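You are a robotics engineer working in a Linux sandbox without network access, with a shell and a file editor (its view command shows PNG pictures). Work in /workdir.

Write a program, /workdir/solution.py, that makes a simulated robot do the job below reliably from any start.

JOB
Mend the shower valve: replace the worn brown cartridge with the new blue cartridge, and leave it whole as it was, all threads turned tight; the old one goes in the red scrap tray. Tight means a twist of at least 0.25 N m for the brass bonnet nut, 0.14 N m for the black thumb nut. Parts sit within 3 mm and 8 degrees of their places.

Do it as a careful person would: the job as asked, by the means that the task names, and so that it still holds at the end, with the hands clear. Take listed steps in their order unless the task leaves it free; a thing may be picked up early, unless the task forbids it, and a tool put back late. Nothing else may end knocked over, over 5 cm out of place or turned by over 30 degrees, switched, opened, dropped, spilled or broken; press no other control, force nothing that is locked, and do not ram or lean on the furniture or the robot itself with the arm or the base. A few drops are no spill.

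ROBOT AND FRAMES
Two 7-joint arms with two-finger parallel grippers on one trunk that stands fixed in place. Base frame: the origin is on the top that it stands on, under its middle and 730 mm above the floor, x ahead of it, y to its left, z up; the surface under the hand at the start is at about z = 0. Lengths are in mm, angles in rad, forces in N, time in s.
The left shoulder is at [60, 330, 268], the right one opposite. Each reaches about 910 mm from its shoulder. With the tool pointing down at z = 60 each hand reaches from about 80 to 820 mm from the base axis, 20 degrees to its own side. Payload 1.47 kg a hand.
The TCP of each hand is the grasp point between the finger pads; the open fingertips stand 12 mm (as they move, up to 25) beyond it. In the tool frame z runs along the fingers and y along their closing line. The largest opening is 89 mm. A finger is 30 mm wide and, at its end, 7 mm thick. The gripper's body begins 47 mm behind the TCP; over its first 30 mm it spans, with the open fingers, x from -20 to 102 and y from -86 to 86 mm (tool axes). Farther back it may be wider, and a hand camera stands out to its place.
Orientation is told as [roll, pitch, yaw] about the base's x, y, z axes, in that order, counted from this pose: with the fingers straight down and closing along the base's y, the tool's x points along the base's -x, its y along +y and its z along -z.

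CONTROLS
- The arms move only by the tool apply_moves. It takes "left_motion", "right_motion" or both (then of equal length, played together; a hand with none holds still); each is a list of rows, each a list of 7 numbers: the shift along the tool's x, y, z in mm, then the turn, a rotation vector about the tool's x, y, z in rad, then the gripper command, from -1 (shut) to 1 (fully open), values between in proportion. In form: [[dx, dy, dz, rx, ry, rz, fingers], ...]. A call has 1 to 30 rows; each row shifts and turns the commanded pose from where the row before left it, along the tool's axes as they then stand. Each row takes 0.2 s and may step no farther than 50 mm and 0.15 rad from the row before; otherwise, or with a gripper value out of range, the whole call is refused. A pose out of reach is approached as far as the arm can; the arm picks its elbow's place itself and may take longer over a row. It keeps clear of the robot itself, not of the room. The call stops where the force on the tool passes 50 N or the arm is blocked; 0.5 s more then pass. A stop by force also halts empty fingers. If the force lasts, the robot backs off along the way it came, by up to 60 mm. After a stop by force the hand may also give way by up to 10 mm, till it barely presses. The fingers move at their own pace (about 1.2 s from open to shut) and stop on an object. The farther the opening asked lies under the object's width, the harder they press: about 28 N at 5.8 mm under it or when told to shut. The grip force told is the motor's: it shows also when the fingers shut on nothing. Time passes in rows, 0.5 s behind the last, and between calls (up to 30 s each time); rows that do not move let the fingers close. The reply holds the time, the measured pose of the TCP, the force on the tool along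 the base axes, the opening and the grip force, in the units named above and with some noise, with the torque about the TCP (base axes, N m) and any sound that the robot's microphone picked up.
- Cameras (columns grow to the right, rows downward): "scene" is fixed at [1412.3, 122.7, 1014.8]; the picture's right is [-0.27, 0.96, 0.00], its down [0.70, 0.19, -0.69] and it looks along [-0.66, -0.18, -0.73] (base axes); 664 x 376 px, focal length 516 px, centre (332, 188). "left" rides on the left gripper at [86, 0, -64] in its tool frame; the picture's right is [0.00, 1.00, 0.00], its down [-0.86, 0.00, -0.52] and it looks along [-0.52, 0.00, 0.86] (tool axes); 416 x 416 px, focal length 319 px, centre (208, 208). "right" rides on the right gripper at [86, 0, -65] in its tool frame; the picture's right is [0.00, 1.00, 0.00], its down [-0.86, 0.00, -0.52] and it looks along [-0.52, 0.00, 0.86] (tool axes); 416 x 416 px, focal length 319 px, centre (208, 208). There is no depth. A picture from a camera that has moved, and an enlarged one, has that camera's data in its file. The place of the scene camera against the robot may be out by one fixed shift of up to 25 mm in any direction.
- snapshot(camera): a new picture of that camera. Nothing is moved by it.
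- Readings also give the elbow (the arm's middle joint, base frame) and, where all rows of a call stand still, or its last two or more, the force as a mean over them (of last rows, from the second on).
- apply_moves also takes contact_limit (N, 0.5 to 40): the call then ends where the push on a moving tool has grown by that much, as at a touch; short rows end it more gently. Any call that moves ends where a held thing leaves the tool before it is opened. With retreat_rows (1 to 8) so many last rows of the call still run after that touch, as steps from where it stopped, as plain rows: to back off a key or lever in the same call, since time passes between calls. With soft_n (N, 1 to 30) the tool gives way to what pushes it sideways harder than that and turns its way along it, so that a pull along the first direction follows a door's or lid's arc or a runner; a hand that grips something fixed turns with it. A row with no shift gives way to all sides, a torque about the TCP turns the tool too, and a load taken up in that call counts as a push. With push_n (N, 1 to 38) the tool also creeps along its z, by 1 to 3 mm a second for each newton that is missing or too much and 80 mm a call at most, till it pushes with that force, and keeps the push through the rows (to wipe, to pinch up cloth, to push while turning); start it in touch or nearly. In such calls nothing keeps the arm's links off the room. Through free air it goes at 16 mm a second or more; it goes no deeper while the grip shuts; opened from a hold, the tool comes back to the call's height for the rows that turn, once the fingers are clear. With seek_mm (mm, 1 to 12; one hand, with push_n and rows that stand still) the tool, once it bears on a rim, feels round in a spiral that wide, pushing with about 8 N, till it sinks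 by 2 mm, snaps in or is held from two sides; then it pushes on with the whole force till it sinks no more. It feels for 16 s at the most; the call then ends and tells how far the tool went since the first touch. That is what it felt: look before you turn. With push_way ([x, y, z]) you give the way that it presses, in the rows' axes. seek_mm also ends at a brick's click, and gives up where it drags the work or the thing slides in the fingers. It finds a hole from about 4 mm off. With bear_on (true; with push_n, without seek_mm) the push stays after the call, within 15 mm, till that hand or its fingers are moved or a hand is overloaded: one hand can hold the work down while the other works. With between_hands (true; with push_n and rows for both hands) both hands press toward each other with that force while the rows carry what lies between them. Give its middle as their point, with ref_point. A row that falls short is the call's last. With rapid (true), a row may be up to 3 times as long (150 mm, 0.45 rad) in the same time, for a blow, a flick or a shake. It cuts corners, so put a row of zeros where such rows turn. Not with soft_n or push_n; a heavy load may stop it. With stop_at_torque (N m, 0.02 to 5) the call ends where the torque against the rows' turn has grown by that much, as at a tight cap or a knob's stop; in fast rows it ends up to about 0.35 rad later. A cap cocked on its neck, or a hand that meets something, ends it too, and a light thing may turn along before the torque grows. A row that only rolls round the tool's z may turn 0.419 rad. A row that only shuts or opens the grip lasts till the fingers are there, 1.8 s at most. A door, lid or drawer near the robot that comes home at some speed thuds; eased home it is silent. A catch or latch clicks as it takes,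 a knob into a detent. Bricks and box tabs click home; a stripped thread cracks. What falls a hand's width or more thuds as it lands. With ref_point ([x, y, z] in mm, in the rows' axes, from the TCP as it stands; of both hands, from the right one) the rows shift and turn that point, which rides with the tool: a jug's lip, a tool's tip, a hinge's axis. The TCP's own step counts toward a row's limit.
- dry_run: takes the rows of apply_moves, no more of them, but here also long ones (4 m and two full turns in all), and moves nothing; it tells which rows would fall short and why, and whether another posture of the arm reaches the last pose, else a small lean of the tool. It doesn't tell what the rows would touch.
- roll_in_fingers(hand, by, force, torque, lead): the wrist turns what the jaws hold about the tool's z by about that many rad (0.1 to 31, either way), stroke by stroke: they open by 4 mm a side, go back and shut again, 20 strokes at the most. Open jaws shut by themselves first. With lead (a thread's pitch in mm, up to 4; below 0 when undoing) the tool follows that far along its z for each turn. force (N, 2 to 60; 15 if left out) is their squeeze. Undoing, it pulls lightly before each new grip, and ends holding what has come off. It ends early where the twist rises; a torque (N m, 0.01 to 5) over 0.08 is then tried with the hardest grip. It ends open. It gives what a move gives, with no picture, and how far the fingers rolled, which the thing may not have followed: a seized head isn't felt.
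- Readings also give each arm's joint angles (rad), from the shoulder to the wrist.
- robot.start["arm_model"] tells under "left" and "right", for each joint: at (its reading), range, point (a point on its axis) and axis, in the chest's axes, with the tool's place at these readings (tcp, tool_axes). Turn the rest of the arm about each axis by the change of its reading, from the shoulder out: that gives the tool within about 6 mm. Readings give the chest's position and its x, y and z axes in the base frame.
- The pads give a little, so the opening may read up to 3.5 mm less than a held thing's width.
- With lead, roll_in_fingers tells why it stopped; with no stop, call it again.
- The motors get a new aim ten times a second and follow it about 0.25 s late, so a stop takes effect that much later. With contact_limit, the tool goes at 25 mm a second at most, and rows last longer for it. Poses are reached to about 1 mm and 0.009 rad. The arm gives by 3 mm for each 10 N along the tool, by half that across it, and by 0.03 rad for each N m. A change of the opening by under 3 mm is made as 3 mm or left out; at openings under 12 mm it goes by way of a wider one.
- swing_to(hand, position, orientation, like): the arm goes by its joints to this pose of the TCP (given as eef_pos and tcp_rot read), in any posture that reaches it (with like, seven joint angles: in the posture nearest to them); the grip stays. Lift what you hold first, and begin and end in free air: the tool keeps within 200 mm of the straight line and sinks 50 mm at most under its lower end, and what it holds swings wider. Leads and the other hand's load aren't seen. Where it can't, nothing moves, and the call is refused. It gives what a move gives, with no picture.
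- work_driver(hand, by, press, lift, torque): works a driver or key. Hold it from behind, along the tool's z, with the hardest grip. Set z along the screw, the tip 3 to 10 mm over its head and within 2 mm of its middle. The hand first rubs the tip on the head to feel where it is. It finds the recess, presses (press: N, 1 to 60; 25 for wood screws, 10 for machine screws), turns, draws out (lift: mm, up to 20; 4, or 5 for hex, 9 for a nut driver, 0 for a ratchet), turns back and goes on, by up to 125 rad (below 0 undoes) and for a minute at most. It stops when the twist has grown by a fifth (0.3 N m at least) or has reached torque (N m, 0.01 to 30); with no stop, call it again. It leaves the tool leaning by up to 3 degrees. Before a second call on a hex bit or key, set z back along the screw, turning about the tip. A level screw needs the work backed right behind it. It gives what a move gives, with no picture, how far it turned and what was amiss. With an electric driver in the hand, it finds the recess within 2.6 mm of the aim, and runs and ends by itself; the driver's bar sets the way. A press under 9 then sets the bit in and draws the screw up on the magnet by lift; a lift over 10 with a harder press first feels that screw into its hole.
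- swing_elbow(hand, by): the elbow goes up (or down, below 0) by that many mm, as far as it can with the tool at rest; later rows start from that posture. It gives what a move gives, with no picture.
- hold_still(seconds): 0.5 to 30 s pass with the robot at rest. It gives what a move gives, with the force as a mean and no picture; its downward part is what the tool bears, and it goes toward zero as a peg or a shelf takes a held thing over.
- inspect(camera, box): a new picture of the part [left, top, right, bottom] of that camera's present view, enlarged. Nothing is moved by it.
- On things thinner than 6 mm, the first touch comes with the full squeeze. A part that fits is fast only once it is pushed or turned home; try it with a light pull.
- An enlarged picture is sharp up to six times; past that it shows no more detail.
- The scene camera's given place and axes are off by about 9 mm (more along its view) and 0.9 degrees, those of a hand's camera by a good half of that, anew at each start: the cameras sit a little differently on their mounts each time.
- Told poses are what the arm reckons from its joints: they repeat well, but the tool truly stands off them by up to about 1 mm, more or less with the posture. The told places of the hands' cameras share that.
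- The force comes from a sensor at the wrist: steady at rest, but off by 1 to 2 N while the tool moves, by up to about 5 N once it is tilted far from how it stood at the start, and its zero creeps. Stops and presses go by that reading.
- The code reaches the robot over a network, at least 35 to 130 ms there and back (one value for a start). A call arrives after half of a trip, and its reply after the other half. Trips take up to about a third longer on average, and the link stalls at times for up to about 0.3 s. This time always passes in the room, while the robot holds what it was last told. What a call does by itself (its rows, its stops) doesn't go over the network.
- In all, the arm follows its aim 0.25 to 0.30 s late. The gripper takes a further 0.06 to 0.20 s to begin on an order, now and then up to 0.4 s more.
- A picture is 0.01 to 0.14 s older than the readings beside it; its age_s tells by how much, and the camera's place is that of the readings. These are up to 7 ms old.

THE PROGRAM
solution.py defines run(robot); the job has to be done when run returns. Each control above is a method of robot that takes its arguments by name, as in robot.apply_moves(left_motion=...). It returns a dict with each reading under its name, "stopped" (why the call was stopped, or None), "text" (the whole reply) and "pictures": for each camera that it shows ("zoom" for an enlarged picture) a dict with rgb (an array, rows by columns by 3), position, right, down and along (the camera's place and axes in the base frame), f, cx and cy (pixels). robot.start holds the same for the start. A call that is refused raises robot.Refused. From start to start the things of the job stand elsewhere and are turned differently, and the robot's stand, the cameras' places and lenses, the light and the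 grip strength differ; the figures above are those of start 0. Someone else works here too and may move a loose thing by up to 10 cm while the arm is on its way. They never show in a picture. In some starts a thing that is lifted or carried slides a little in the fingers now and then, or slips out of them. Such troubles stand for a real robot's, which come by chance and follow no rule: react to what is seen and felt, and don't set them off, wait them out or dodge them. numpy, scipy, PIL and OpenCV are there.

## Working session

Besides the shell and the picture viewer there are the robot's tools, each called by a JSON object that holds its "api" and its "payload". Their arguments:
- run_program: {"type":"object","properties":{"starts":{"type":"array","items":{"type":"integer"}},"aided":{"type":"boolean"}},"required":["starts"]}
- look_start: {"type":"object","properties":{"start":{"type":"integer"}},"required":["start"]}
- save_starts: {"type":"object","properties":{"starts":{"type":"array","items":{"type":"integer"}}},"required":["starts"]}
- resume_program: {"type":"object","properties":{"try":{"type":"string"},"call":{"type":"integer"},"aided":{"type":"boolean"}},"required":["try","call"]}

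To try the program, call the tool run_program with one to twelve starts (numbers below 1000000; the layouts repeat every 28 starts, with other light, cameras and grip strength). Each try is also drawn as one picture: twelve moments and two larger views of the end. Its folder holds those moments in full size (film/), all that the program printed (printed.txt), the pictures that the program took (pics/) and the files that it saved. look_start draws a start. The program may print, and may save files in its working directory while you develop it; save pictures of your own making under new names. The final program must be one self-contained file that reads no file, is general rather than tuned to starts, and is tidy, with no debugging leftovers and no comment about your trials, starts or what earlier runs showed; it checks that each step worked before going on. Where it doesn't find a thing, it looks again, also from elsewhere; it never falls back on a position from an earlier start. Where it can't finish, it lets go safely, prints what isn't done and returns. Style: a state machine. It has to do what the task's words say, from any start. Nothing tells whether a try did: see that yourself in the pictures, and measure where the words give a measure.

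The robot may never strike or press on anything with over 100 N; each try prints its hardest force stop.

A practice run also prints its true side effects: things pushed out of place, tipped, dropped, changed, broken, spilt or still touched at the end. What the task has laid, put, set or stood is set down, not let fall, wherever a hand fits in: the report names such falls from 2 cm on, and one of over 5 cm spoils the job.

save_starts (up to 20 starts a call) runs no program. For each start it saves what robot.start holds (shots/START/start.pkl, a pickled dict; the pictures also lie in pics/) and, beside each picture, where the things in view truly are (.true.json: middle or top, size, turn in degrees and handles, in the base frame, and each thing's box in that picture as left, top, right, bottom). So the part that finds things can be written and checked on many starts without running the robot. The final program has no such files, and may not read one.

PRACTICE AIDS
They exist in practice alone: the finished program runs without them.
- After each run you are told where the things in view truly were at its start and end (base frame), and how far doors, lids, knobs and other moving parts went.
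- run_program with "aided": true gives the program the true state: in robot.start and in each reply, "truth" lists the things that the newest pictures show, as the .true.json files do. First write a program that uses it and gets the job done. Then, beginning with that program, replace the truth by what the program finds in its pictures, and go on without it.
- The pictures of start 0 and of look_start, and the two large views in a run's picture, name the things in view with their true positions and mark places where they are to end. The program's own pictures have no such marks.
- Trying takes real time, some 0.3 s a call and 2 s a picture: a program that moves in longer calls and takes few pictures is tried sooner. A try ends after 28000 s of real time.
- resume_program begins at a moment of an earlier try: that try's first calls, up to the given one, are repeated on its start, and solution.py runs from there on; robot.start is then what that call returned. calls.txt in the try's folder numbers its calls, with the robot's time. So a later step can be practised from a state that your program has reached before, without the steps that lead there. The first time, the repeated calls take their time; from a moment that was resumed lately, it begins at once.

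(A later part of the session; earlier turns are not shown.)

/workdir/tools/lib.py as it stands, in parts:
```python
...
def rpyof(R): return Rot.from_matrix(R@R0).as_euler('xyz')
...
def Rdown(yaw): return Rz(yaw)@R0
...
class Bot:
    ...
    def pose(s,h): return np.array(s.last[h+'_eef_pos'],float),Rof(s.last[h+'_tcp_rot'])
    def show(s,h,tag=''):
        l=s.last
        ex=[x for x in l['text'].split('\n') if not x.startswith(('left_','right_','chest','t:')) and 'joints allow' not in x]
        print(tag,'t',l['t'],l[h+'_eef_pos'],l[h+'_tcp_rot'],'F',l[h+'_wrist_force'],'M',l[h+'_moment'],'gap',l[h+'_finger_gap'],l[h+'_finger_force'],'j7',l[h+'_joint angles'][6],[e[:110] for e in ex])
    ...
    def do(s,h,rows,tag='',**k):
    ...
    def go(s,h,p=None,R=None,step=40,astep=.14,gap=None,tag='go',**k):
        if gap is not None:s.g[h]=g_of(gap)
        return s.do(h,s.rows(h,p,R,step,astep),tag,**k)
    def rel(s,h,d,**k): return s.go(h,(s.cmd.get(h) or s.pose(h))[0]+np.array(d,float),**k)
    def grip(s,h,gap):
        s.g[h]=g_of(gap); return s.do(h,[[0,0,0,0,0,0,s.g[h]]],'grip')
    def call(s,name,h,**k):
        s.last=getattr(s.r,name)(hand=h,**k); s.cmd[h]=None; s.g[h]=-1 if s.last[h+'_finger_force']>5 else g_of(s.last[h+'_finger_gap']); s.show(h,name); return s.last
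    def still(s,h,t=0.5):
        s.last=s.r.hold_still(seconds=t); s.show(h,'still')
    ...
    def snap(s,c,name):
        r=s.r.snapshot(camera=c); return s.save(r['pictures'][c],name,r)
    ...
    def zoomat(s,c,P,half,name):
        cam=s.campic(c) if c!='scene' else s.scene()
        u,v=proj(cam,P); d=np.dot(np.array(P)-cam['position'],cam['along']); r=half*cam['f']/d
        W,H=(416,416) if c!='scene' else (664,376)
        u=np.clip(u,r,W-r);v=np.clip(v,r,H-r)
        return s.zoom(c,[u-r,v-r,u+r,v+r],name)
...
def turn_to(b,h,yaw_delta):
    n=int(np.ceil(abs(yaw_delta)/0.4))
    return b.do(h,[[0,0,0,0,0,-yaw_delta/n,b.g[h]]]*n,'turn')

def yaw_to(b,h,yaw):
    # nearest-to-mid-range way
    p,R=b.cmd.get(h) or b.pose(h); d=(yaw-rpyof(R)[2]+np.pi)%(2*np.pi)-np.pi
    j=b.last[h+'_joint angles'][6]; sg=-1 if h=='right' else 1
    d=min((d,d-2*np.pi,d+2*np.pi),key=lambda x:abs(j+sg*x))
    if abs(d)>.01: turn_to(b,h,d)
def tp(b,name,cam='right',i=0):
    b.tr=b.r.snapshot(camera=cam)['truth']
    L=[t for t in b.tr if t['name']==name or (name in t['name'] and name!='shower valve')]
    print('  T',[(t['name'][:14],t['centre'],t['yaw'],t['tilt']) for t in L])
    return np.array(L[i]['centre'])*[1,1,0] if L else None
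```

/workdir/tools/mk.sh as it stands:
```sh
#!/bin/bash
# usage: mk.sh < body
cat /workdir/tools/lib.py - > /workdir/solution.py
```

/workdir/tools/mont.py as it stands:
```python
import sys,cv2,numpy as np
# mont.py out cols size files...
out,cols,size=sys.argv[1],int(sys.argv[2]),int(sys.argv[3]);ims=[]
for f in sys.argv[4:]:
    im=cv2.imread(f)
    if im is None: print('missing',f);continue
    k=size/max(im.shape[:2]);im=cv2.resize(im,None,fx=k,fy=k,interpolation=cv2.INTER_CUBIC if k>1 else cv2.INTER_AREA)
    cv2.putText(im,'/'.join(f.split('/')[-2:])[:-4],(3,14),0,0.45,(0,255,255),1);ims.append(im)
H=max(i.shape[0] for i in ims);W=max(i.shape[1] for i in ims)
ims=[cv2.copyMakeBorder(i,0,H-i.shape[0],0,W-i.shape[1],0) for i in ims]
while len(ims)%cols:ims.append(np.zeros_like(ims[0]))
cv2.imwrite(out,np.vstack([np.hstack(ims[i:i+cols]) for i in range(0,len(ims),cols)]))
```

{"api": "resume_program", "payload": {"try": "014_start5", "call": 253, "aided": true}}

```text
start 5: the program ran to its end; ended at 548 s after 25 calls; force stops 0; side effects: valve bonnet is still touched; picture: runs/015_start5/film.png
truly, at the start (base frame, mm): new blue cartridge middle [592.0, 84.0, 60.0], turned -175.0 degrees; white shower knob middle [523.0, -106.0, 155.0], turned 45.0 degrees; nickel cover plate middle [523.0, -106.0, 127.0], turned 45.0 degrees; black thumb nut middle [481.0, -148.0, 128.0], turned 45.0 degrees; black thumb nut middle [566.0, -64.0, 128.0], turned 45.0 degrees; red scrap tray top [709.0, 27.0, 16.0], turned -21.0 degrees; leaflet middle [337.0, 84.0, 133.0], turned 46.0 degrees; shower valve middle [523.0, -106.0, 74.0], turned 45.0 degrees; shower valve board middle [559.0, -141.0, 12.0], turned 45.0 degrees
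truly, at the end (base frame, mm): new blue cartridge middle [518.0, -107.0, 122.0], turned -178.0 degrees; white shower knob middle [396.0, -233.0, 29.0], turned 45.0 degrees; brass bonnet nut middle [518.0, -106.0, 115.0], turned 150.0 degrees; worn brown cartridge middle [666.0, -228.0, 60.0], turned 45.0 degrees; red scrap tray top [709.0, 27.0, 16.0], turned -21.0 degrees; shower valve middle [518.0, -107.0, 74.0], turned 45.0 degrees; shower valve board middle [559.0, -141.0, 12.0], turned 45.0 degrees; red scrap tray middle [709.0, 27.0, 27.0], turned -21.0 degrees; leaflet middle [337.0, 84.0, 133.0], turned 46.0 degrees
go t 503.7 [519.2, -106.6, 183.0] [0.0, 0.002, 2.353] F [-0.3, 0.2, -0.2] M [-0.05, -0.05, 0.0] gap 9.9 27.9 j7 1.283 []
down t 505.9 [518.1, -106.7, 172.3] [0.0, -0.002, 2.353] F [-0.7, 0.2, 0.5] M [0.03, -0.04, 0.04] gap 9.9 27.7 j7 1.283 ['stopped in row 8 (right hand): the force on the tool changed by as much as was asked; the commanded pose now l']
  T [('new blue cartr', [519.0, -108.0, 143.0], -175.0, 0)]
seek t 523.1 [514.5, -106.3, 165.7] [-0.019, 0.019, 2.321] F [7.7, -3.3, 6.5] M [-0.13, -0.43, 0.02] gap 9.5 27.9 j7 1.332 ['the right tool went since the first touch: [-3.8, 0.5, -6.8]']
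  T [('new blue cartr', [516.0, -107.0, 137.0], -178.0, 2)]
  T [('shower valve', [518.0, -108.0, 74.0], 45.0, 0)]
push t 525.8 [516.0, -105.3, 150.2] [-0.016, 0.012, 2.319] F [-0.6, -7.7, 28.3] M [-0.24, 0.17, 0.0] gap 9.5 27.7 j7 1.335 []
  T [('new blue cartr', [518.0, -106.0, 122.0], -178.0, 2)]
grip t 527.6 [516.0, -105.4, 149.7] [-0.014, 0.012, 2.319] F [0.2, -0.1, 0.2] M [0.0, 0.03, 0.01] gap 29.6 0.2 j7 1.335 []
go t 528.6 [511.2, -106.7, 179.8] [0.014, -0.016, 2.36] F [-0.5, -0.3, 0.5] M [0.03, -0.08, -0.01] gap 69.7 0.0 j7 1.267 []
  T [('shower valve', [518.0, -107.0, 74.0], 45.0, 0)]
go t 530.3 [575.1, -269.7, 200.0] [0.0, -0.002, 2.362] F [-0.1, -0.1, 0.2] M [-0.01, -0.02, -0.01] gap 69.7 0.0 j7 0.913 []
go t 533.1 [574.6, -269.7, 41.9] [0.002, 0.0, 2.362] F [-0.5, 0.0, 0.1] M [-0.01, -0.08, 0.01] gap 69.7 0.1 j7 0.941 []
grip t 535.0 [574.5, -269.8, 42.0] [0.002, 0.0, 2.362] F [-0.1, -0.2, 0.6] M [-0.02, -0.04, 0.01] gap 50.0 27.2 j7 0.941 []
go t 536.4 [574.2, -269.4, 199.6] [0.003, -0.001, 2.361] F [-0.2, -0.3, -0.8] M [0.02, -0.05, 0.0] gap 50.0 27.8 j7 0.913 []
go t 538.0 [517.8, -106.7, 199.5] [0.004, 0.0, 2.36] F [0.0, -0.1, -0.6] M [0.0, 0.0, -0.01] gap 50.0 27.3 j7 1.267 []
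turn t 540.5 [518.0, -107.2, 199.5] [0.002, -0.002, -0.263] F [-0.7, 0.0, -0.5] M [-0.02, -0.11, 0.0] gap 50.0 27.0 j7 -2.356 []
go t 541.5 [518.1, -106.2, 189.8] [0.002, 0.0, -0.255] F [-0.3, 0.3, -0.6] M [-0.06, -0.05, 0.0] gap 50.0 27.5 j7 -2.358 []
down t 547.0 [518.5, -106.4, 132.2] [0.002, -0.001, -0.257] F [-0.5, -0.2, 0.8] M [-0.01, -0.07, 0.0] gap 50.0 27.6 j7 -2.306 ['stopped in row 25 (right hand): the force on the tool changed by as much as was asked; the commanded pose now ']
  T [('brass bonnet n', [518.0, -106.0, 115.0], 150.0, 0)]
still t 548.1 [518.5, -106.4, 132.2] [0.002, -0.001, -0.255] F [-0.6, 0.1, 0.5] M [-0.04, -0.1, 0.0] gap 50.0 27.2 j7 -2.306 []
```

```bash
cd /workdir; cat >> tools/lib.py <<'E'
def press(b,h,dz,fmax,zlim,k=0.25,quiet=False):
    sh=b.show; b.show=lambda *a:None; log=[]
    for i in range(80):
        F=np.array(b.last[h+'_wrist_force']); p=b.pose(h)[0]
        log.append(f'{p[2]:.1f}:{F[0]:.0f},{F[1]:.0f},{F[2]:.0f}')
        if -np.sign(dz)*F[2]>fmax or (p[2]-zlim)*dz>0: break
        L=F[:2]*k if np.linalg.norm(F[:2])>1 else F[:2]*0
        b.rel(h,[*L,dz],R=(b.cmd.get(h) or b.pose(h))[1])
    b.show=sh; print(' '.join(log)); b.show(h,'press')
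def relax(b,h):
    for i in range(6):
        F=np.array(b.last[h+'_wrist_force'])
        if np.linalg.norm(F)<2.5:break
        c=b.cmd.get(h); 
        if i==0 and c: b.go(h,b.pose(h)[0],c[1],tag='relax')
        else: b.rel(h,F*[.2,.2,.4],tag='relax')
E
tools/mk.sh <<'E'
def run(robot):
    b=Bot(robot);h='right'
    V=np.array([518.3,-107.7,0])
    P=lambda u,v,z:V+u*U+v*W+z*Z
    R=Rdown(np.radians(135))
    press(b,h,-2.5,33,120)
    tp(b,'blue'); tp(b,'shower valve')
    relax(b,h)
    b.grip(h,30)
    b.go(h,P(0,0,200),R,gap=70)
    V=tp(b,'shower valve')
    b.go(h,[574,-270,200],R)
    b.go(h,[574,-270,42],R,step=15)
    b.grip(h,0)
    b.go(h,[574,-270,200],R)
    b.go(h,P(0,0,200),R)
    j=b.last[h+'_joint angles'][6]
    turn_to(b,h,-(-2.4-j))
    R2=b.cmd[h][1]
    b.go(h,P(0,0,190),R2,step=10)
    b.go(h,P(0,0,110),R2,step=2.5,contact_limit=4,tag='down')
    tp(b,'bonnet')
    b.rel(h,[0,0,-2])
    for i in range(3):
        r=b.call('roll_in_fingers',h,by=30,force=20,lead=1.5,torque=0.35)
        tp(b,'bonnet')
        if r['stopped']:break
E
```

```text
(no output)
```

```bash
cd /workdir; sed -n '254,259p' runs/015_start5/calls.txt
```

```text
254 500.1 s apply_moves
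255 501.6 s apply_moves
256 502.8 s apply_moves
257 503.7 s apply_moves
258 505.9 s apply_moves
259 505.9 s snapshot
```

{"api": "resume_program", "payload": {"try": "015_start5", "call": 258, "aided": true}}

```text
start 5: the program ran to its end; ended at 623 s after 43 calls; force stops 0; side effects: none; picture: runs/016_start5/film.png
truly, at the start (base frame, mm): new blue cartridge middle [592.0, 84.0, 60.0], turned -175.0 degrees; white shower knob middle [523.0, -106.0, 155.0], turned 45.0 degrees; nickel cover plate middle [523.0, -106.0, 127.0], turned 45.0 degrees; black thumb nut middle [481.0, -148.0, 128.0], turned 45.0 degrees; black thumb nut middle [566.0, -64.0, 128.0], turned 45.0 degrees; red scrap tray top [709.0, 27.0, 16.0], turned -21.0 degrees; leaflet middle [337.0, 84.0, 133.0], turned 46.0 degrees; shower valve middle [523.0, -106.0, 74.0], turned 45.0 degrees; shower valve board middle [559.0, -141.0, 12.0], turned 45.0 degrees
truly, at the end (base frame, mm): new blue cartridge middle [519.0, -108.0, 107.0], turned -175.0 degrees; white shower knob middle [396.0, -233.0, 29.0], turned 45.0 degrees; brass bonnet nut middle [518.0, -108.0, 101.0], turned 137.0 degrees; nickel cover plate middle [339.0, -346.0, 21.0], turned 45.0 degrees; black thumb nut middle [452.0, -289.0, 19.0], turned -112.0 degrees; worn brown cartridge middle [667.0, -228.0, 60.0], turned 45.0 degrees; red scrap tray top [709.0, 27.0, 16.0], turned -21.0 degrees; shower valve middle [518.0, -108.0, 74.0], turned 45.0 degrees; shower valve board middle [559.0, -141.0, 12.0], turned 45.0 degrees; red scrap tray middle [709.0, 27.0, 27.0], turned -21.0 degrees; leaflet middle [337.0, 84.0, 133.0], turned 46.0 degrees
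-0,14 160.5:-2,-0,15 159.1:-1,-0,15 156.6:-1,0,15 154.1:-1,-0,15 151.3:-1,-0,15 148.9:-1,-0,14 146.1:-0,-0,15 143.4:-1,-0,15 140.6:-1,-1,15 138.1:-1,-1,14 137.0:-1,-1,16 137.0:-1,-2,20 136.9:-2,-1,23 136.8:-2,-2,27 136.6:-4,-1,30 135.5:-3,-1,32 135.5:-4,-2,37
press t 525.2 [517.2, -106.5, 135.5] [-0.016, 0.016, 2.353] F [-3.8, -2.1, 36.6] M [-0.42, 0.31, 0.02] gap 9.9 28.1 j7 1.307 []
  T [('new blue cartr', [519.0, -107.0, 107.0], -175.0, 0)]
  T [('shower valve', [519.0, -108.0, 74.0], 45.0, 0)]
relax t 526.1 [517.6, -106.6, 135.4] [-0.003, 0.003, 2.352] F [0.5, 1.5, -0.6] M [0.01, -0.17, 0.0] gap 9.9 27.5 j7 1.3 []
grip t 527.3 [517.7, -106.7, 135.3] [0.0, 0.0, 2.355] F [-0.2, 0.2, 0.2] M [-0.04, -0.04, 0.0] gap 29.6 0.1 j7 1.297 []
go t 528.3 [518.7, -108.5, 199.9] [0.0, -0.002, 2.353] F [-0.9, -0.1, 0.1] M [0.0, -0.15, 0.0] gap 69.7 0.1 j7 1.271 []
  T [('shower valve', [519.0, -108.0, 74.0], 45.0, 0)]
go t 529.9 [574.6, -270.2, 200.3] [-0.002, -0.002, 2.358] F [-0.2, 0.3, 0.6] M [-0.08, -0.03, -0.01] gap 69.7 0.0 j7 0.913 []
go t 532.7 [575.4, -270.4, 41.5] [0.0, 0.0, 2.358] F [-0.5, 0.0, 0.4] M [-0.03, -0.08, 0.0] gap 69.7 0.0 j7 0.939 []
grip t 534.6 [575.2, -270.3, 42.0] [0.002, 0.0, 2.358] F [-0.2, 0.3, 0.1] M [-0.08, -0.02, 0.0] gap 50.0 27.2 j7 0.939 []
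go t 536.1 [573.3, -270.4, 200.2] [0.0, 0.0, 2.358] F [-0.2, -0.2, -0.7] M [0.01, -0.05, -0.01] gap 50.0 26.8 j7 0.913 []
go t 537.7 [518.6, -108.9, 200.3] [0.002, 0.0, 2.356] F [-0.1, -0.1, -0.7] M [-0.01, -0.03, 0.0] gap 50.0 27.3 j7 1.265 []
turn t 540.3 [518.1, -108.0, 200.1] [0.004, 0.0, -0.262] F [-0.4, 0.0, -0.5] M [0.0, -0.07, 0.0] gap 50.0 27.1 j7 -2.365 []
go t 541.0 [518.1, -108.3, 190.0] [0.003, 0.0, -0.265] F [-0.4, 0.3, -1.0] M [-0.07, -0.05, -0.01] gap 50.0 27.5 j7 -2.356 []
down t 547.6 [518.0, -108.0, 122.7] [0.002, -0.002, -0.265] F [-0.1, 0.5, 0.7] M [-0.11, -0.04, 0.0] gap 50.0 27.0 j7 -2.29 ['stopped in row 30 (right hand): the force on the tool changed by as much as was asked; the commanded pose now ']
  T [('brass bonnet n', [518.0, -108.0, 105.0], 148.0, 0)]
go t 548.4 [518.0, -108.0, 122.7] [0.002, -0.002, -0.265] F [-0.7, -0.1, 3.2] M [-0.11, 0.0, 0.01] gap 50.0 27.6 j7 -2.29 []
roll_in_fingers t 622.8 [518.4, -108.3, 118.7] [0.002, 0.005, -2.646] F [-0.3, 0.0, 0.9] M [-0.03, -0.05, 0.0] gap 74.5 0.1 j7 0.01 ['fingers rolled: 18.727', 'strokes: 8', 'stopped: the twist at the wrist rose to the torque asked for']
  T [('brass bonnet n', [518.0, -108.0, 101.0], 137.0, 0)]
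```

```bash
cd /workdir; tail -3 runs/016_start5/calls.txt; cat >> tools/lib.py <<'E'
def twist(b,h,da,n,lim=9):
    sh=b.show; b.show=lambda *a:None; log=[]; y0=rpyof(b.pose(h)[1])[2]
    for i in range(n):
        b.do(h,[[0,0,0,0,0,da,-1]]+[[0,0,0,0,0,0,-1]]*3)
        M=b.last[h+'_moment'][2]; y=(y0-rpyof(b.pose(h)[1])[2]+np.pi)%(2*np.pi)-np.pi
        log.append(f'{y:.2f}:{M:.2f}'+('!'+b.last['text'].split('heard')[1][:12] if 'heard' in b.last['text'] else ''))
        if abs(M)>lim:break
    b.show=sh; print('twist',' '.join(log))
E
tools/mk.sh <<'E'
def run(robot):
    b=Bot(robot);h='right'
    V=np.array([518.3,-108.0,0])
    P=lambda u,v,z:V+u*U+v*W+z*Z
    R=Rdown(np.radians(135))
    b.grip(h,0)
    twist(b,h,-0.02,14); tp(b,'bonnet')
    twist(b,h,0.02,30,0.5); tp(b,'bonnet')
    b.grip(h,62); 
    b.rel(h,[0,0,80]); yaw_to(b,h,np.radians(135))
    b.go(h,[339,-346,200],R); b.go(h,[339,-346,42],R,step=20); b.grip(h,0)
    b.go(h,[339,-346,200],R); b.go(h,P(0,0,200),R); tp(b,'plate')
    b.go(h,P(0,0,185),R,step=10)
    b.go(h,P(0,0,140),R,step=2,contact_limit=4,tag='down'); tp(b,'plate')
    press(b,h,-1.5,12,140); relax(b,h); tp(b,'plate')
    b.grip(h,55); b.go(h,P(0,0,200),R,gap=40);tp(b,'plate')
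    b.go(h,[452,-289,200],R); b.go(h,[452,-289,41],R,step=20); b.grip(h,0)
    b.go(h,[452,-289,200],R); b.go(h,P(-60,0,200),R); 
    j=b.last[h+'_joint angles'][6]
    turn_to(b,h,-(-2.4-j))
    R2=b.cmd[h][1]
    b.go(h,P(-60,0,172),R2,step=10)
    b.go(h,P(-60,0,145),R2,step=2,contact_limit=3,tag='down'); tp(b,'thumb')
    b.still(h)
E
```

```text
299 548.4 s apply_moves
300 622.8 s roll_in_fingers
301 622.8 s snapshot
```

{"api": "resume_program", "payload": {"try": "016_start5", "call": 300, "aided": true}}

```text
start 5: the program ran to its end; ended at 714 s after 73 calls; force stops 0; side effects: valve nut is still touched; picture: runs/017_start5/film.png
truly, at the start (base frame, mm): new blue cartridge middle [592.0, 84.0, 60.0], turned -175.0 degrees; white shower knob middle [523.0, -106.0, 155.0], turned 45.0 degrees; nickel cover plate middle [523.0, -106.0, 127.0], turned 45.0 degrees; black thumb nut middle [481.0, -148.0, 128.0], turned 45.0 degrees; black thumb nut middle [566.0, -64.0, 128.0], turned 45.0 degrees; red scrap tray top [709.0, 27.0, 16.0], turned -21.0 degrees; leaflet middle [337.0, 84.0, 133.0], turned 46.0 degrees; shower valve middle [523.0, -106.0, 74.0], turned 45.0 degrees; shower valve board middle [559.0, -141.0, 12.0], turned 45.0 degrees
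truly, at the end (base frame, mm): new blue cartridge middle [518.0, -108.0, 107.0], turned -176.0 degrees; white shower knob middle [396.0, -233.0, 29.0], turned 45.0 degrees; nickel cover plate middle [519.0, -110.0, 136.0], turned 42.0 degrees; black thumb nut middle [476.0, -150.0, 134.0], turned 93.0 degrees; black thumb nut middle [504.0, -340.0, 19.0], turned 34.0 degrees; worn brown cartridge middle [667.0, -228.0, 60.0], turned 45.0 degrees; red scrap tray top [709.0, 27.0, 16.0], turned -21.0 degrees; shower valve middle [518.0, -108.0, 74.0], turned 45.0 degrees; shower valve board middle [559.0, -141.0, 12.0], turned 45.0 degrees; leaflet middle [337.0, 84.0, 133.0], turned 46.0 degrees; red scrap tray middle [709.0, 27.0, 27.0], turned -21.0 degrees
3, 0.1, -1.2] M [-0.03, -0.04, 0.0] gap 40.1 28.4 j7 1.264 ['stopped in row 11 (right hand): the force on the tool changed by as much as was asked; the commanded pose now ']
  T [('nickel cover p', [521.0, -109.0, 144.0], 43.0, 0)]
170.0:-0,0,-1 169.9:-1,-0,2 169.7:0,-0,4 168.4:-1,-1,6 167.5:-1,-0,6 167.3:-4,-2,8 165.8:-2,-1,8 164.4:-1,-1,8 163.9:-3,-2,10 161.9:-1,-2,8 161.8:-1,-1,10 159.0:-1,-1,9 159.0:-2,-1,12 159.0:-0,-1,12
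press t 694.0 [518.3, -109.6, 159.0] [-0.019, 0.01, 2.356] F [-0.4, -1.4, 12.4] M [0.21, -0.3, 0.08] gap 40.8 27.4 j7 1.264 []
relax t 694.8 [518.6, -109.5, 160.0] [-0.005, 0.005, 2.355] F [-0.8, -0.8, 3.6] M [0.08, -0.09, 0.0] gap 40.8 27.8 j7 1.265 []
relax t 695.6 [518.3, -109.7, 160.3] [0.0, 0.004, 2.354] F [0.5, -0.2, 0.0] M [-0.01, 0.0, 0.01] gap 40.8 27.9 j7 1.267 []
  T [('nickel cover p', [519.0, -110.0, 137.0], 42.0, 8)]
grip t 696.8 [518.4, -109.6, 160.3] [0.0, 0.004, 2.354] F [0.3, 0.1, 0.9] M [-0.04, 0.03, 0.0] gap 55.1 0.1 j7 1.267 []
go t 698.1 [518.1, -107.8, 199.9] [0.003, 0.004, 2.354] F [0.0, -0.3, 0.9] M [0.03, -0.01, 0.0] gap 40.1 0.0 j7 1.264 []
  T [('nickel cover p', [520.0, -110.0, 136.0], 42.0, 10)]
go t 699.9 [451.7, -289.2, 200.9] [0.003, 0.002, 2.354] F [0.2, 0.1, 1.0] M [-0.03, 0.03, 0.0] gap 40.1 0.1 j7 0.899 []
go t 702.0 [451.4, -289.5, 41.7] [0.005, 0.002, 2.354] F [0.3, -0.1, 0.9] M [0.0, 0.03, 0.0] gap 40.1 0.0 j7 0.899 []
grip t 703.4 [451.1, -289.5, 41.5] [0.005, 0.002, 2.354] F [0.2, 0.0, 0.9] M [-0.01, 0.03, -0.01] gap 23.1 27.7 j7 0.899 []
go t 704.8 [451.5, -288.9, 201.0] [0.005, 0.002, 2.354] F [0.1, 0.2, 0.6] M [-0.05, 0.01, 0.0] gap 23.1 27.5 j7 0.899 []
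go t 706.3 [475.4, -149.3, 200.3] [0.005, 0.002, 2.354] F [0.1, -0.2, 0.6] M [0.01, 0.01, -0.01] gap 23.1 27.7 j7 1.197 []
turn t 708.7 [475.2, -150.1, 200.3] [-0.007, -0.004, -0.336] F [0.0, -0.4, 1.0] M [0.04, 0.0, -0.01] gap 23.1 27.7 j7 -2.393 []
go t 709.9 [475.2, -150.0, 171.7] [-0.007, -0.004, -0.336] F [0.3, 0.0, 0.6] M [-0.03, 0.04, 0.0] gap 23.1 27.8 j7 -2.388 []
down t 712.4 [475.8, -150.1, 157.0] [-0.005, -0.002, -0.337] F [1.0, 0.0, 1.7] M [0.04, 0.06, 0.0] gap 23.1 27.8 j7 -2.384 ['stopped in row 10 (right hand): the force on the tool changed by as much as was asked; the commanded pose now ']
  T [('black thumb nu', [476.0, -150.0, 134.0], 93.0, 0), ('black thumb nu', [504.0, -340.0, 19.0], 34.0, 0)]
still t 713.5 [475.8, -150.1, 157.0] [-0.005, -0.002, -0.337] F [0.4, 0.1, 1.2] M [0.01, 0.01, 0.0] gap 23.1 27.8 j7 -2.384 []
```

```bash
cd /workdir; R=$(ls -d runs/*|tail -1); grep -vE "^(back|turn|go)" $R/printed.txt | cut -c1-400 | head -8;  tail -1 $R/calls.txt
```

```text
grip t 624.9 [518.5, -108.0, 118.9] [0.002, 0.005, -2.644] F [0.0, -0.6, 0.9] M [0.04, -0.04, -0.07] gap 47.6 26.7 j7 0.007 []
twist -0.01:-0.15 -0.02:-0.42 -0.05:-0.43 -0.07:-0.10 -0.09:-0.14 -0.12:-0.18 -0.13:-0.14 -0.16:0.06 -0.18:-0.09 -0.20:-0.01 -0.22:-0.03 -0.24:0.01 -0.25:0.02 -0.28:0.01
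  T [('brass bonnet n', [518.0, -108.0, 101.0], 153.0, 0)]
twist 0.02:-0.05 0.03:0.02 0.05:0.07 0.07:0.02 0.09:0.04 0.12:0.04 0.13:-0.04 0.15:0.20 0.17:0.33 0.19:0.26 0.21:0.48 0.23:0.27 0.25:0.14 0.26:0.29 0.28:0.72
  T [('brass bonnet n', [518.0, -108.0, 101.0], 137.0, 0)]
grip t 666.0 [518.5, -108.0, 118.8] [0.002, 0.005, -2.666] F [0.0, -0.1, 0.6] M [0.0, -0.01, 0.0] gap 61.9 0.0 j7 0.03 []
grip t 675.1 [338.2, -345.9, 41.6] [-0.004, -0.005, 2.358] F [0.3, -0.1, 0.8] M [0.09, -0.03, 0.01] gap 40.1 28.1 j7 0.775 []
  T [('nickel cover p', [520.0, -110.0, 175.0], 43.0, 0)]
373 713.5 s hold_still
```

```bash
cd /workdir; tools/mk.sh <<'E'
def run(robot):
    b=Bot(robot);h='right'; b.show=lambda *a:None
    T={t['name']:t for t in robot.start['truth']}
    V=np.array(T['shower valve']['centre'])*[1,1,0]
    P=lambda u,v,z:V+u*U+v*W+z*Z
    b.go('left',np.r_[b.pose('left')[0][:2],420]); b.go('left',[300,520,420]); 
    b.go(h,np.r_[b.pose(h)[0][:2],400]); b.go(h,[380,-90,400],Rdown(0))
    b.snap(h,'survey'); b.snap('scene','scene')
    b.go(h,P(0,-40,330),Rdown(-.8))
    b.go(h,P(0,0,235),Rdown(-.8)); b.snap(h,'c0')
    for i in (1,2,3):
        turn_to(b,h,-1.35); b.snap(h,f'c{i}')
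    yaw_to(b,h,np.radians(135)); R=Rdown(np.radians(135))
    b.go(h,P(0,-60,340),R); b.snap(h,'c4')
    r=robot.dry_run(right_motion=[[0,400,0,0,0,0,1],[0,-400,0,0,0,3,1],[0,0,0,0,0,2,1]])
    print({k:v for k,v in r.items() if k!='truth'})
    b.go(h,P(0,-60,300),R@Rot.from_rotvec([0,.5,0]).as_matrix()); b.snap(h,'c5')
    z=b.zoomat(h,P(0,0,130),60,'c6'); print({k:v for k,v in z.items() if k!='rgb'})
E
```

```text
(no output)
```

{"api": "run_program", "payload": {"starts": [4,5,8,19,22], "aided": true}}

```text
start 4: the program ran to its end; ended at 19 s after 22 calls; force stops 0; side effects: none; picture: runs/018_start4/film.png
truly, at the start (base frame, mm): new blue cartridge middle [462.0, 204.0, 60.0], turned -68.0 degrees; white shower knob middle [382.0, 35.0, 155.0], turned 45.0 degrees; nickel cover plate middle [382.0, 35.0, 127.0], turned 45.0 degrees; black thumb nut middle [424.0, 78.0, 128.0], turned 45.0 degrees; red scrap tray top [672.0, 170.0, 16.0], turned 45.0 degrees; leaflet middle [245.0, 177.0, 162.0], turned 73.0 degrees; red scrap tray middle [672.0, 170.0, 27.0], turned 45.0 degrees; shower valve middle [382.0, 35.0, 74.0], turned 45.0 degrees
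truly, at the end (base frame, mm): new blue cartridge middle [462.0, 204.0, 60.0], turned -68.0 degrees; white shower knob middle [382.0, 35.0, 155.0], turned 45.0 degrees; nickel cover plate middle [382.0, 35.0, 127.0], turned 45.0 degrees; black thumb nut middle [340.0, -7.0, 128.0], turned 45.0 degrees; black thumb nut middle [424.0, 78.0, 128.0], turned 45.0 degrees; red scrap tray top [672.0, 170.0, 16.0], turned 45.0 degrees; shower valve middle [382.0, 35.0, 74.0], turned 45.0 degrees; shower valve board middle [417.0, 0.0, 12.0], turned 45.0 degrees; leaflet middle [245.0, 177.0, 162.0], turned 73.0 degrees; red scrap tray middle [672.0, 170.0, 27.0], turned 45.0 degrees
{'stopped': None, 'text': 'right hand would fall short: row 2, 3 (row 2: joint 7 at its end (1 is at the shoulder); short by 53.0 mm and 0.401 rad; another posture of the arm reaches the last pose)', 'right hand would fall short': 'row 2, 3 (row 2: joint 7 at its end (1 is at the shoulder); short by 53.0 mm and 0.401 rad; another posture of the arm reaches the last pose)', 'pictures': {}}
{'position': array([457.7, -39.7, 397.4]), 'right': array([-0.71, -0.71, -0.  ]), 'down': array([-0.7 ,  0.71,  0.05]), 'along': array([-0.03,  0.03, -1.  ]), 'f': 941.7, 'cx': 208.0, 'cy': -112.1, 'age_s': 0.042}

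start 5: the program ran to its end; ended at 18 s after 22 calls; force stops 0; side effects: none; picture: runs/018_start5/film.png
truly, at the start (base frame, mm): new blue cartridge middle [592.0, 84.0, 60.0], turned -175.0 degrees; white shower knob middle [523.0, -106.0, 155.0], turned 45.0 degrees; nickel cover plate middle [523.0, -106.0, 127.0], turned 45.0 degrees; black thumb nut middle [481.0, -148.0, 128.0], turned 45.0 degrees; black thumb nut middle [566.0, -64.0, 128.0], turned 45.0 degrees; red scrap tray top [709.0, 27.0, 16.0], turned -21.0 degrees; leaflet middle [337.0, 84.0, 133.0], turned 46.0 degrees; shower valve middle [523.0, -106.0, 74.0], turned 45.0 degrees; shower valve board middle [559.0, -141.0, 12.0], turned 45.0 degrees
truly, at the end (base frame, mm): new blue cartridge middle [592.0, 84.0, 60.0], turned -175.0 degrees; white shower knob middle [523.0, -106.0, 155.0], turned 45.0 degrees; nickel cover plate middle [523.0, -106.0, 127.0], turned 45.0 degrees; black thumb nut middle [481.0, -148.0, 128.0], turned 45.0 degrees; black thumb nut middle [566.0, -64.0, 128.0], turned 45.0 degrees; red scrap tray top [709.0, 27.0, 16.0], turned -21.0 degrees; shower valve middle [523.0, -106.0, 74.0], turned 45.0 degrees; shower valve board middle [559.0, -141.0, 12.0], turned 45.0 degrees; red scrap tray middle [709.0, 27.0, 27.0], turned -21.0 degrees; leaflet middle [337.0, 84.0, 133.0], turned 46.0 degrees; radio tuning knob middle [-14.0, 760.0, 206.0], turned to 0.0 degrees (shut 0.0, open 270.0)
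truly, parts that move: radio tuning knob turns from 0 (shut) to 270 (open) degrees: 0 at the start, 0 to 0 on the way, 0 at the end
{'stopped': None, 'text': 'right hand would fall short: row 2, 3 (row 2: joint 7 at its end (1 is at the shoulder); short by 33.0 mm and 0.244 rad; another posture of the arm reaches the last pose)', 'right hand would fall short': 'row 2, 3 (row 2: joint 7 at its end (1 is at the shoulder); short by 33.0 mm and 0.244 rad; another posture of the arm reaches the last pose)', 'pictures': {}}
{'position': array([ 596.3, -181. ,  396.6]), 'right': array([-0.71, -0.71, -0.  ]), 'down': array([-0.71,  0.71,  0.04]), 'along': array([-0.03,  0.03, -1.  ]), 'f': 941.7, 'cx': 209.5, 'cy': -115.1, 'age_s': 0.02}

start 8: the program ran to its end; ended at 19 s after 22 calls; force stops 0; side effects: none; picture: runs/018_start8/film.png
truly, at the start (base frame, mm): new blue cartridge middle [557.0, 95.0, 33.0], turned -152.0 degrees; white shower knob middle [594.0, -106.0, 155.0], turned 45.0 degrees; nickel cover plate middle [594.0, -106.0, 127.0], turned 45.0 degrees; black thumb nut middle [552.0, -148.0, 128.0], turned 45.0 degrees; black thumb nut middle [636.0, -64.0, 128.0], turned 45.0 degrees; red scrap tray top [884.0, 28.0, 16.0], turned 45.0 degrees; leaflet middle [393.0, 93.0, 133.0], turned 45.0 degrees; shower valve middle [594.0, -106.0, 74.0], turned 45.0 degrees; shower valve board middle [629.0, -141.0, 12.0], turned 45.0 degrees
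truly, at the end (base frame, mm): new blue cartridge middle [557.0, 95.0, 33.0], turned -152.0 degrees; white shower knob middle [594.0, -106.0, 155.0], turned 45.0 degrees; nickel cover plate middle [594.0, -106.0, 127.0], turned 45.0 degrees; black thumb nut middle [552.0, -148.0, 128.0], turned 45.0 degrees; black thumb nut middle [636.0, -64.0, 128.0], turned 45.0 degrees; red scrap tray top [884.0, 28.0, 16.0], turned 45.0 degrees; shower valve middle [594.0, -106.0, 74.0], turned 45.0 degrees; shower valve board middle [629.0, -141.0, 12.0], turned 45.0 degrees; leaflet middle [393.0, 93.0, 133.0], turned 45.0 degrees; light bulb middle [-14.0, 622.0, 202.0], turned 135.0 degrees; red scrap tray middle [884.0, 28.0, 27.0], turned 45.0 degrees
{'stopped': None, 'text': 'right hand would fall short: row 2, 3 (row 2: joint 7 at its end (1 is at the shoulder); short by 48.0 mm and 0.367 rad; another posture of the arm reaches the last pose)', 'right hand would fall short': 'row 2, 3 (row 2: joint 7 at its end (1 is at the shoulder); short by 48.0 mm and 0.367 rad; another posture of the arm reaches the last pose)', 'pictures': {}}
{'position': array([ 667.7, -179.8,  397.3]), 'right': array([-0.71, -0.71, -0.  ]), 'down': array([-0.71,  0.71,  0.05]), 'along': array([-0.03,  0.04, -1.  ]), 'f': 941.7, 'cx': 206.5, 'cy': -109.2, 'age_s': 0.05}

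start 19: the program ran to its end; ended at 19 s after 22 calls; force stops 0; side effects: none; picture: runs/018_start19/film.png
truly, at the start (base frame, mm): new blue cartridge middle [369.0, 164.0, 60.0], turned 53.0 degrees; white shower knob middle [382.0, 35.0, 155.0], turned 45.0 degrees; nickel cover plate middle [382.0, 35.0, 127.0], turned 45.0 degrees; black thumb nut middle [339.0, -7.0, 128.0], turned 45.0 degrees; black thumb nut middle [424.0, 78.0, 128.0], turned 45.0 degrees; red scrap tray top [561.0, 151.0, 16.0], turned -31.0 degrees; red scrap tray middle [561.0, 151.0, 27.0], turned -31.0 degrees; leaflet middle [194.0, 221.0, 133.0], turned 46.0 degrees; shower valve middle [382.0, 35.0, 74.0], turned 45.0 degrees; shower valve board middle [417.0, 0.0, 12.0], turned 45.0 degrees
truly, at the end (base frame, mm): new blue cartridge middle [369.0, 164.0, 60.0], turned 53.0 degrees; white shower knob middle [382.0, 35.0, 155.0], turned 45.0 degrees; nickel cover plate middle [382.0, 35.0, 127.0], turned 45.0 degrees; black thumb nut middle [339.0, -7.0, 128.0], turned 45.0 degrees; black thumb nut middle [424.0, 78.0, 128.0], turned 45.0 degrees; red scrap tray top [561.0, 151.0, 16.0], turned -31.0 degrees; shower valve middle [382.0, 35.0, 74.0], turned 45.0 degrees; shower valve board middle [417.0, 0.0, 12.0], turned 45.0 degrees; red scrap tray middle [561.0, 151.0, 27.0], turned -31.0 degrees; leaflet middle [194.0, 221.0, 133.0], turned 46.0 degrees
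{'stopped': None, 'text': 'right hand would fall short: row 2, 3 (row 2: joint 7 at its end (1 is at the shoulder); short by 53.0 mm and 0.401 rad; another posture of the arm reaches the last pose)', 'right hand would fall short': 'row 2, 3 (row 2: joint 7 at its end (1 is at the shoulder); short by 53.0 mm and 0.401 rad; another posture of the arm reaches the last pose)', 'pictures': {}}
{'position': array([456.9, -37.7, 397.4]), 'right': array([-0.7 , -0.71,  0.  ]), 'down': array([-0.71,  0.7 ,  0.05]), 'along': array([-0.03,  0.03, -1.  ]), 'f': 941.7, 'cx': 206.5, 'cy': -110.6, 'age_s': 0.025}

start 22: the program ran to its end; ended at 21 s after 22 calls; force stops 0; side effects: none; picture: runs/018_start22/film.png
truly, at the start (base frame, mm): new blue cartridge middle [449.0, -23.0, 60.0], turned -35.0 degrees; white shower knob middle [523.0, -106.0, 155.0], turned 45.0 degrees; nickel cover plate middle [523.0, -106.0, 127.0], turned 45.0 degrees; black thumb nut middle [481.0, -148.0, 128.0], turned 45.0 degrees; black thumb nut middle [566.0, -64.0, 128.0], turned 45.0 degrees; red scrap tray top [813.0, 28.0, 16.0], turned 45.0 degrees; leaflet middle [347.0, 75.0, 133.0], turned 46.0 degrees; shower valve middle [523.0, -106.0, 74.0], turned 45.0 degrees; shower valve board middle [559.0, -141.0, 12.0], turned 45.0 degrees
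truly, at the end (base frame, mm): new blue cartridge middle [449.0, -23.0, 60.0], turned -35.0 degrees; white shower knob middle [523.0, -106.0, 155.0], turned 45.0 degrees; nickel cover plate middle [523.0, -106.0, 127.0], turned 45.0 degrees; black thumb nut middle [481.0, -148.0, 128.0], turned 45.0 degrees; black thumb nut middle [566.0, -64.0, 128.0], turned 45.0 degrees; red scrap tray top [813.0, 28.0, 16.0], turned 45.0 degrees; shower valve middle [523.0, -106.0, 74.0], turned 45.0 degrees; shower valve board middle [559.0, -141.0, 12.0], turned 45.0 degrees; leaflet middle [347.0, 75.0, 133.0], turned 46.0 degrees; red scrap tray middle [813.0, 28.0, 27.0], turned 45.0 degrees
{'stopped': None, 'text': 'right hand would fall short: row 2, 3 (row 2: joint 7 at its end (1 is at the shoulder); short by 33.0 mm and 0.244 rad; another posture of the arm reaches the last pose)', 'right hand would fall short': 'row 2, 3 (row 2: joint 7 at its end (1 is at the shoulder); short by 33.0 mm and 0.244 rad; another posture of the arm reaches the last pose)', 'pictures': {}}
{'position': array([ 598.1, -180.4,  397.9]), 'right': array([-0.71, -0.71,  0.  ]), 'down': array([-0.71,  0.71,  0.05]), 'along': array([-0.03,  0.03, -1.  ]), 'f': 948.5, 'cx': 208.0, 'cy': -109.9, 'age_s': 0.014}
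```

```bash
cd /workdir; python3 tools/mont.py out/b.png 5 380 runs/018_start{4,5,8,19,22}/survey.png runs/018_start{4,5,8,19,22}/c0.png runs/018_start{4,5,8,19,22}/c4.png
```

```text
(no output)
```

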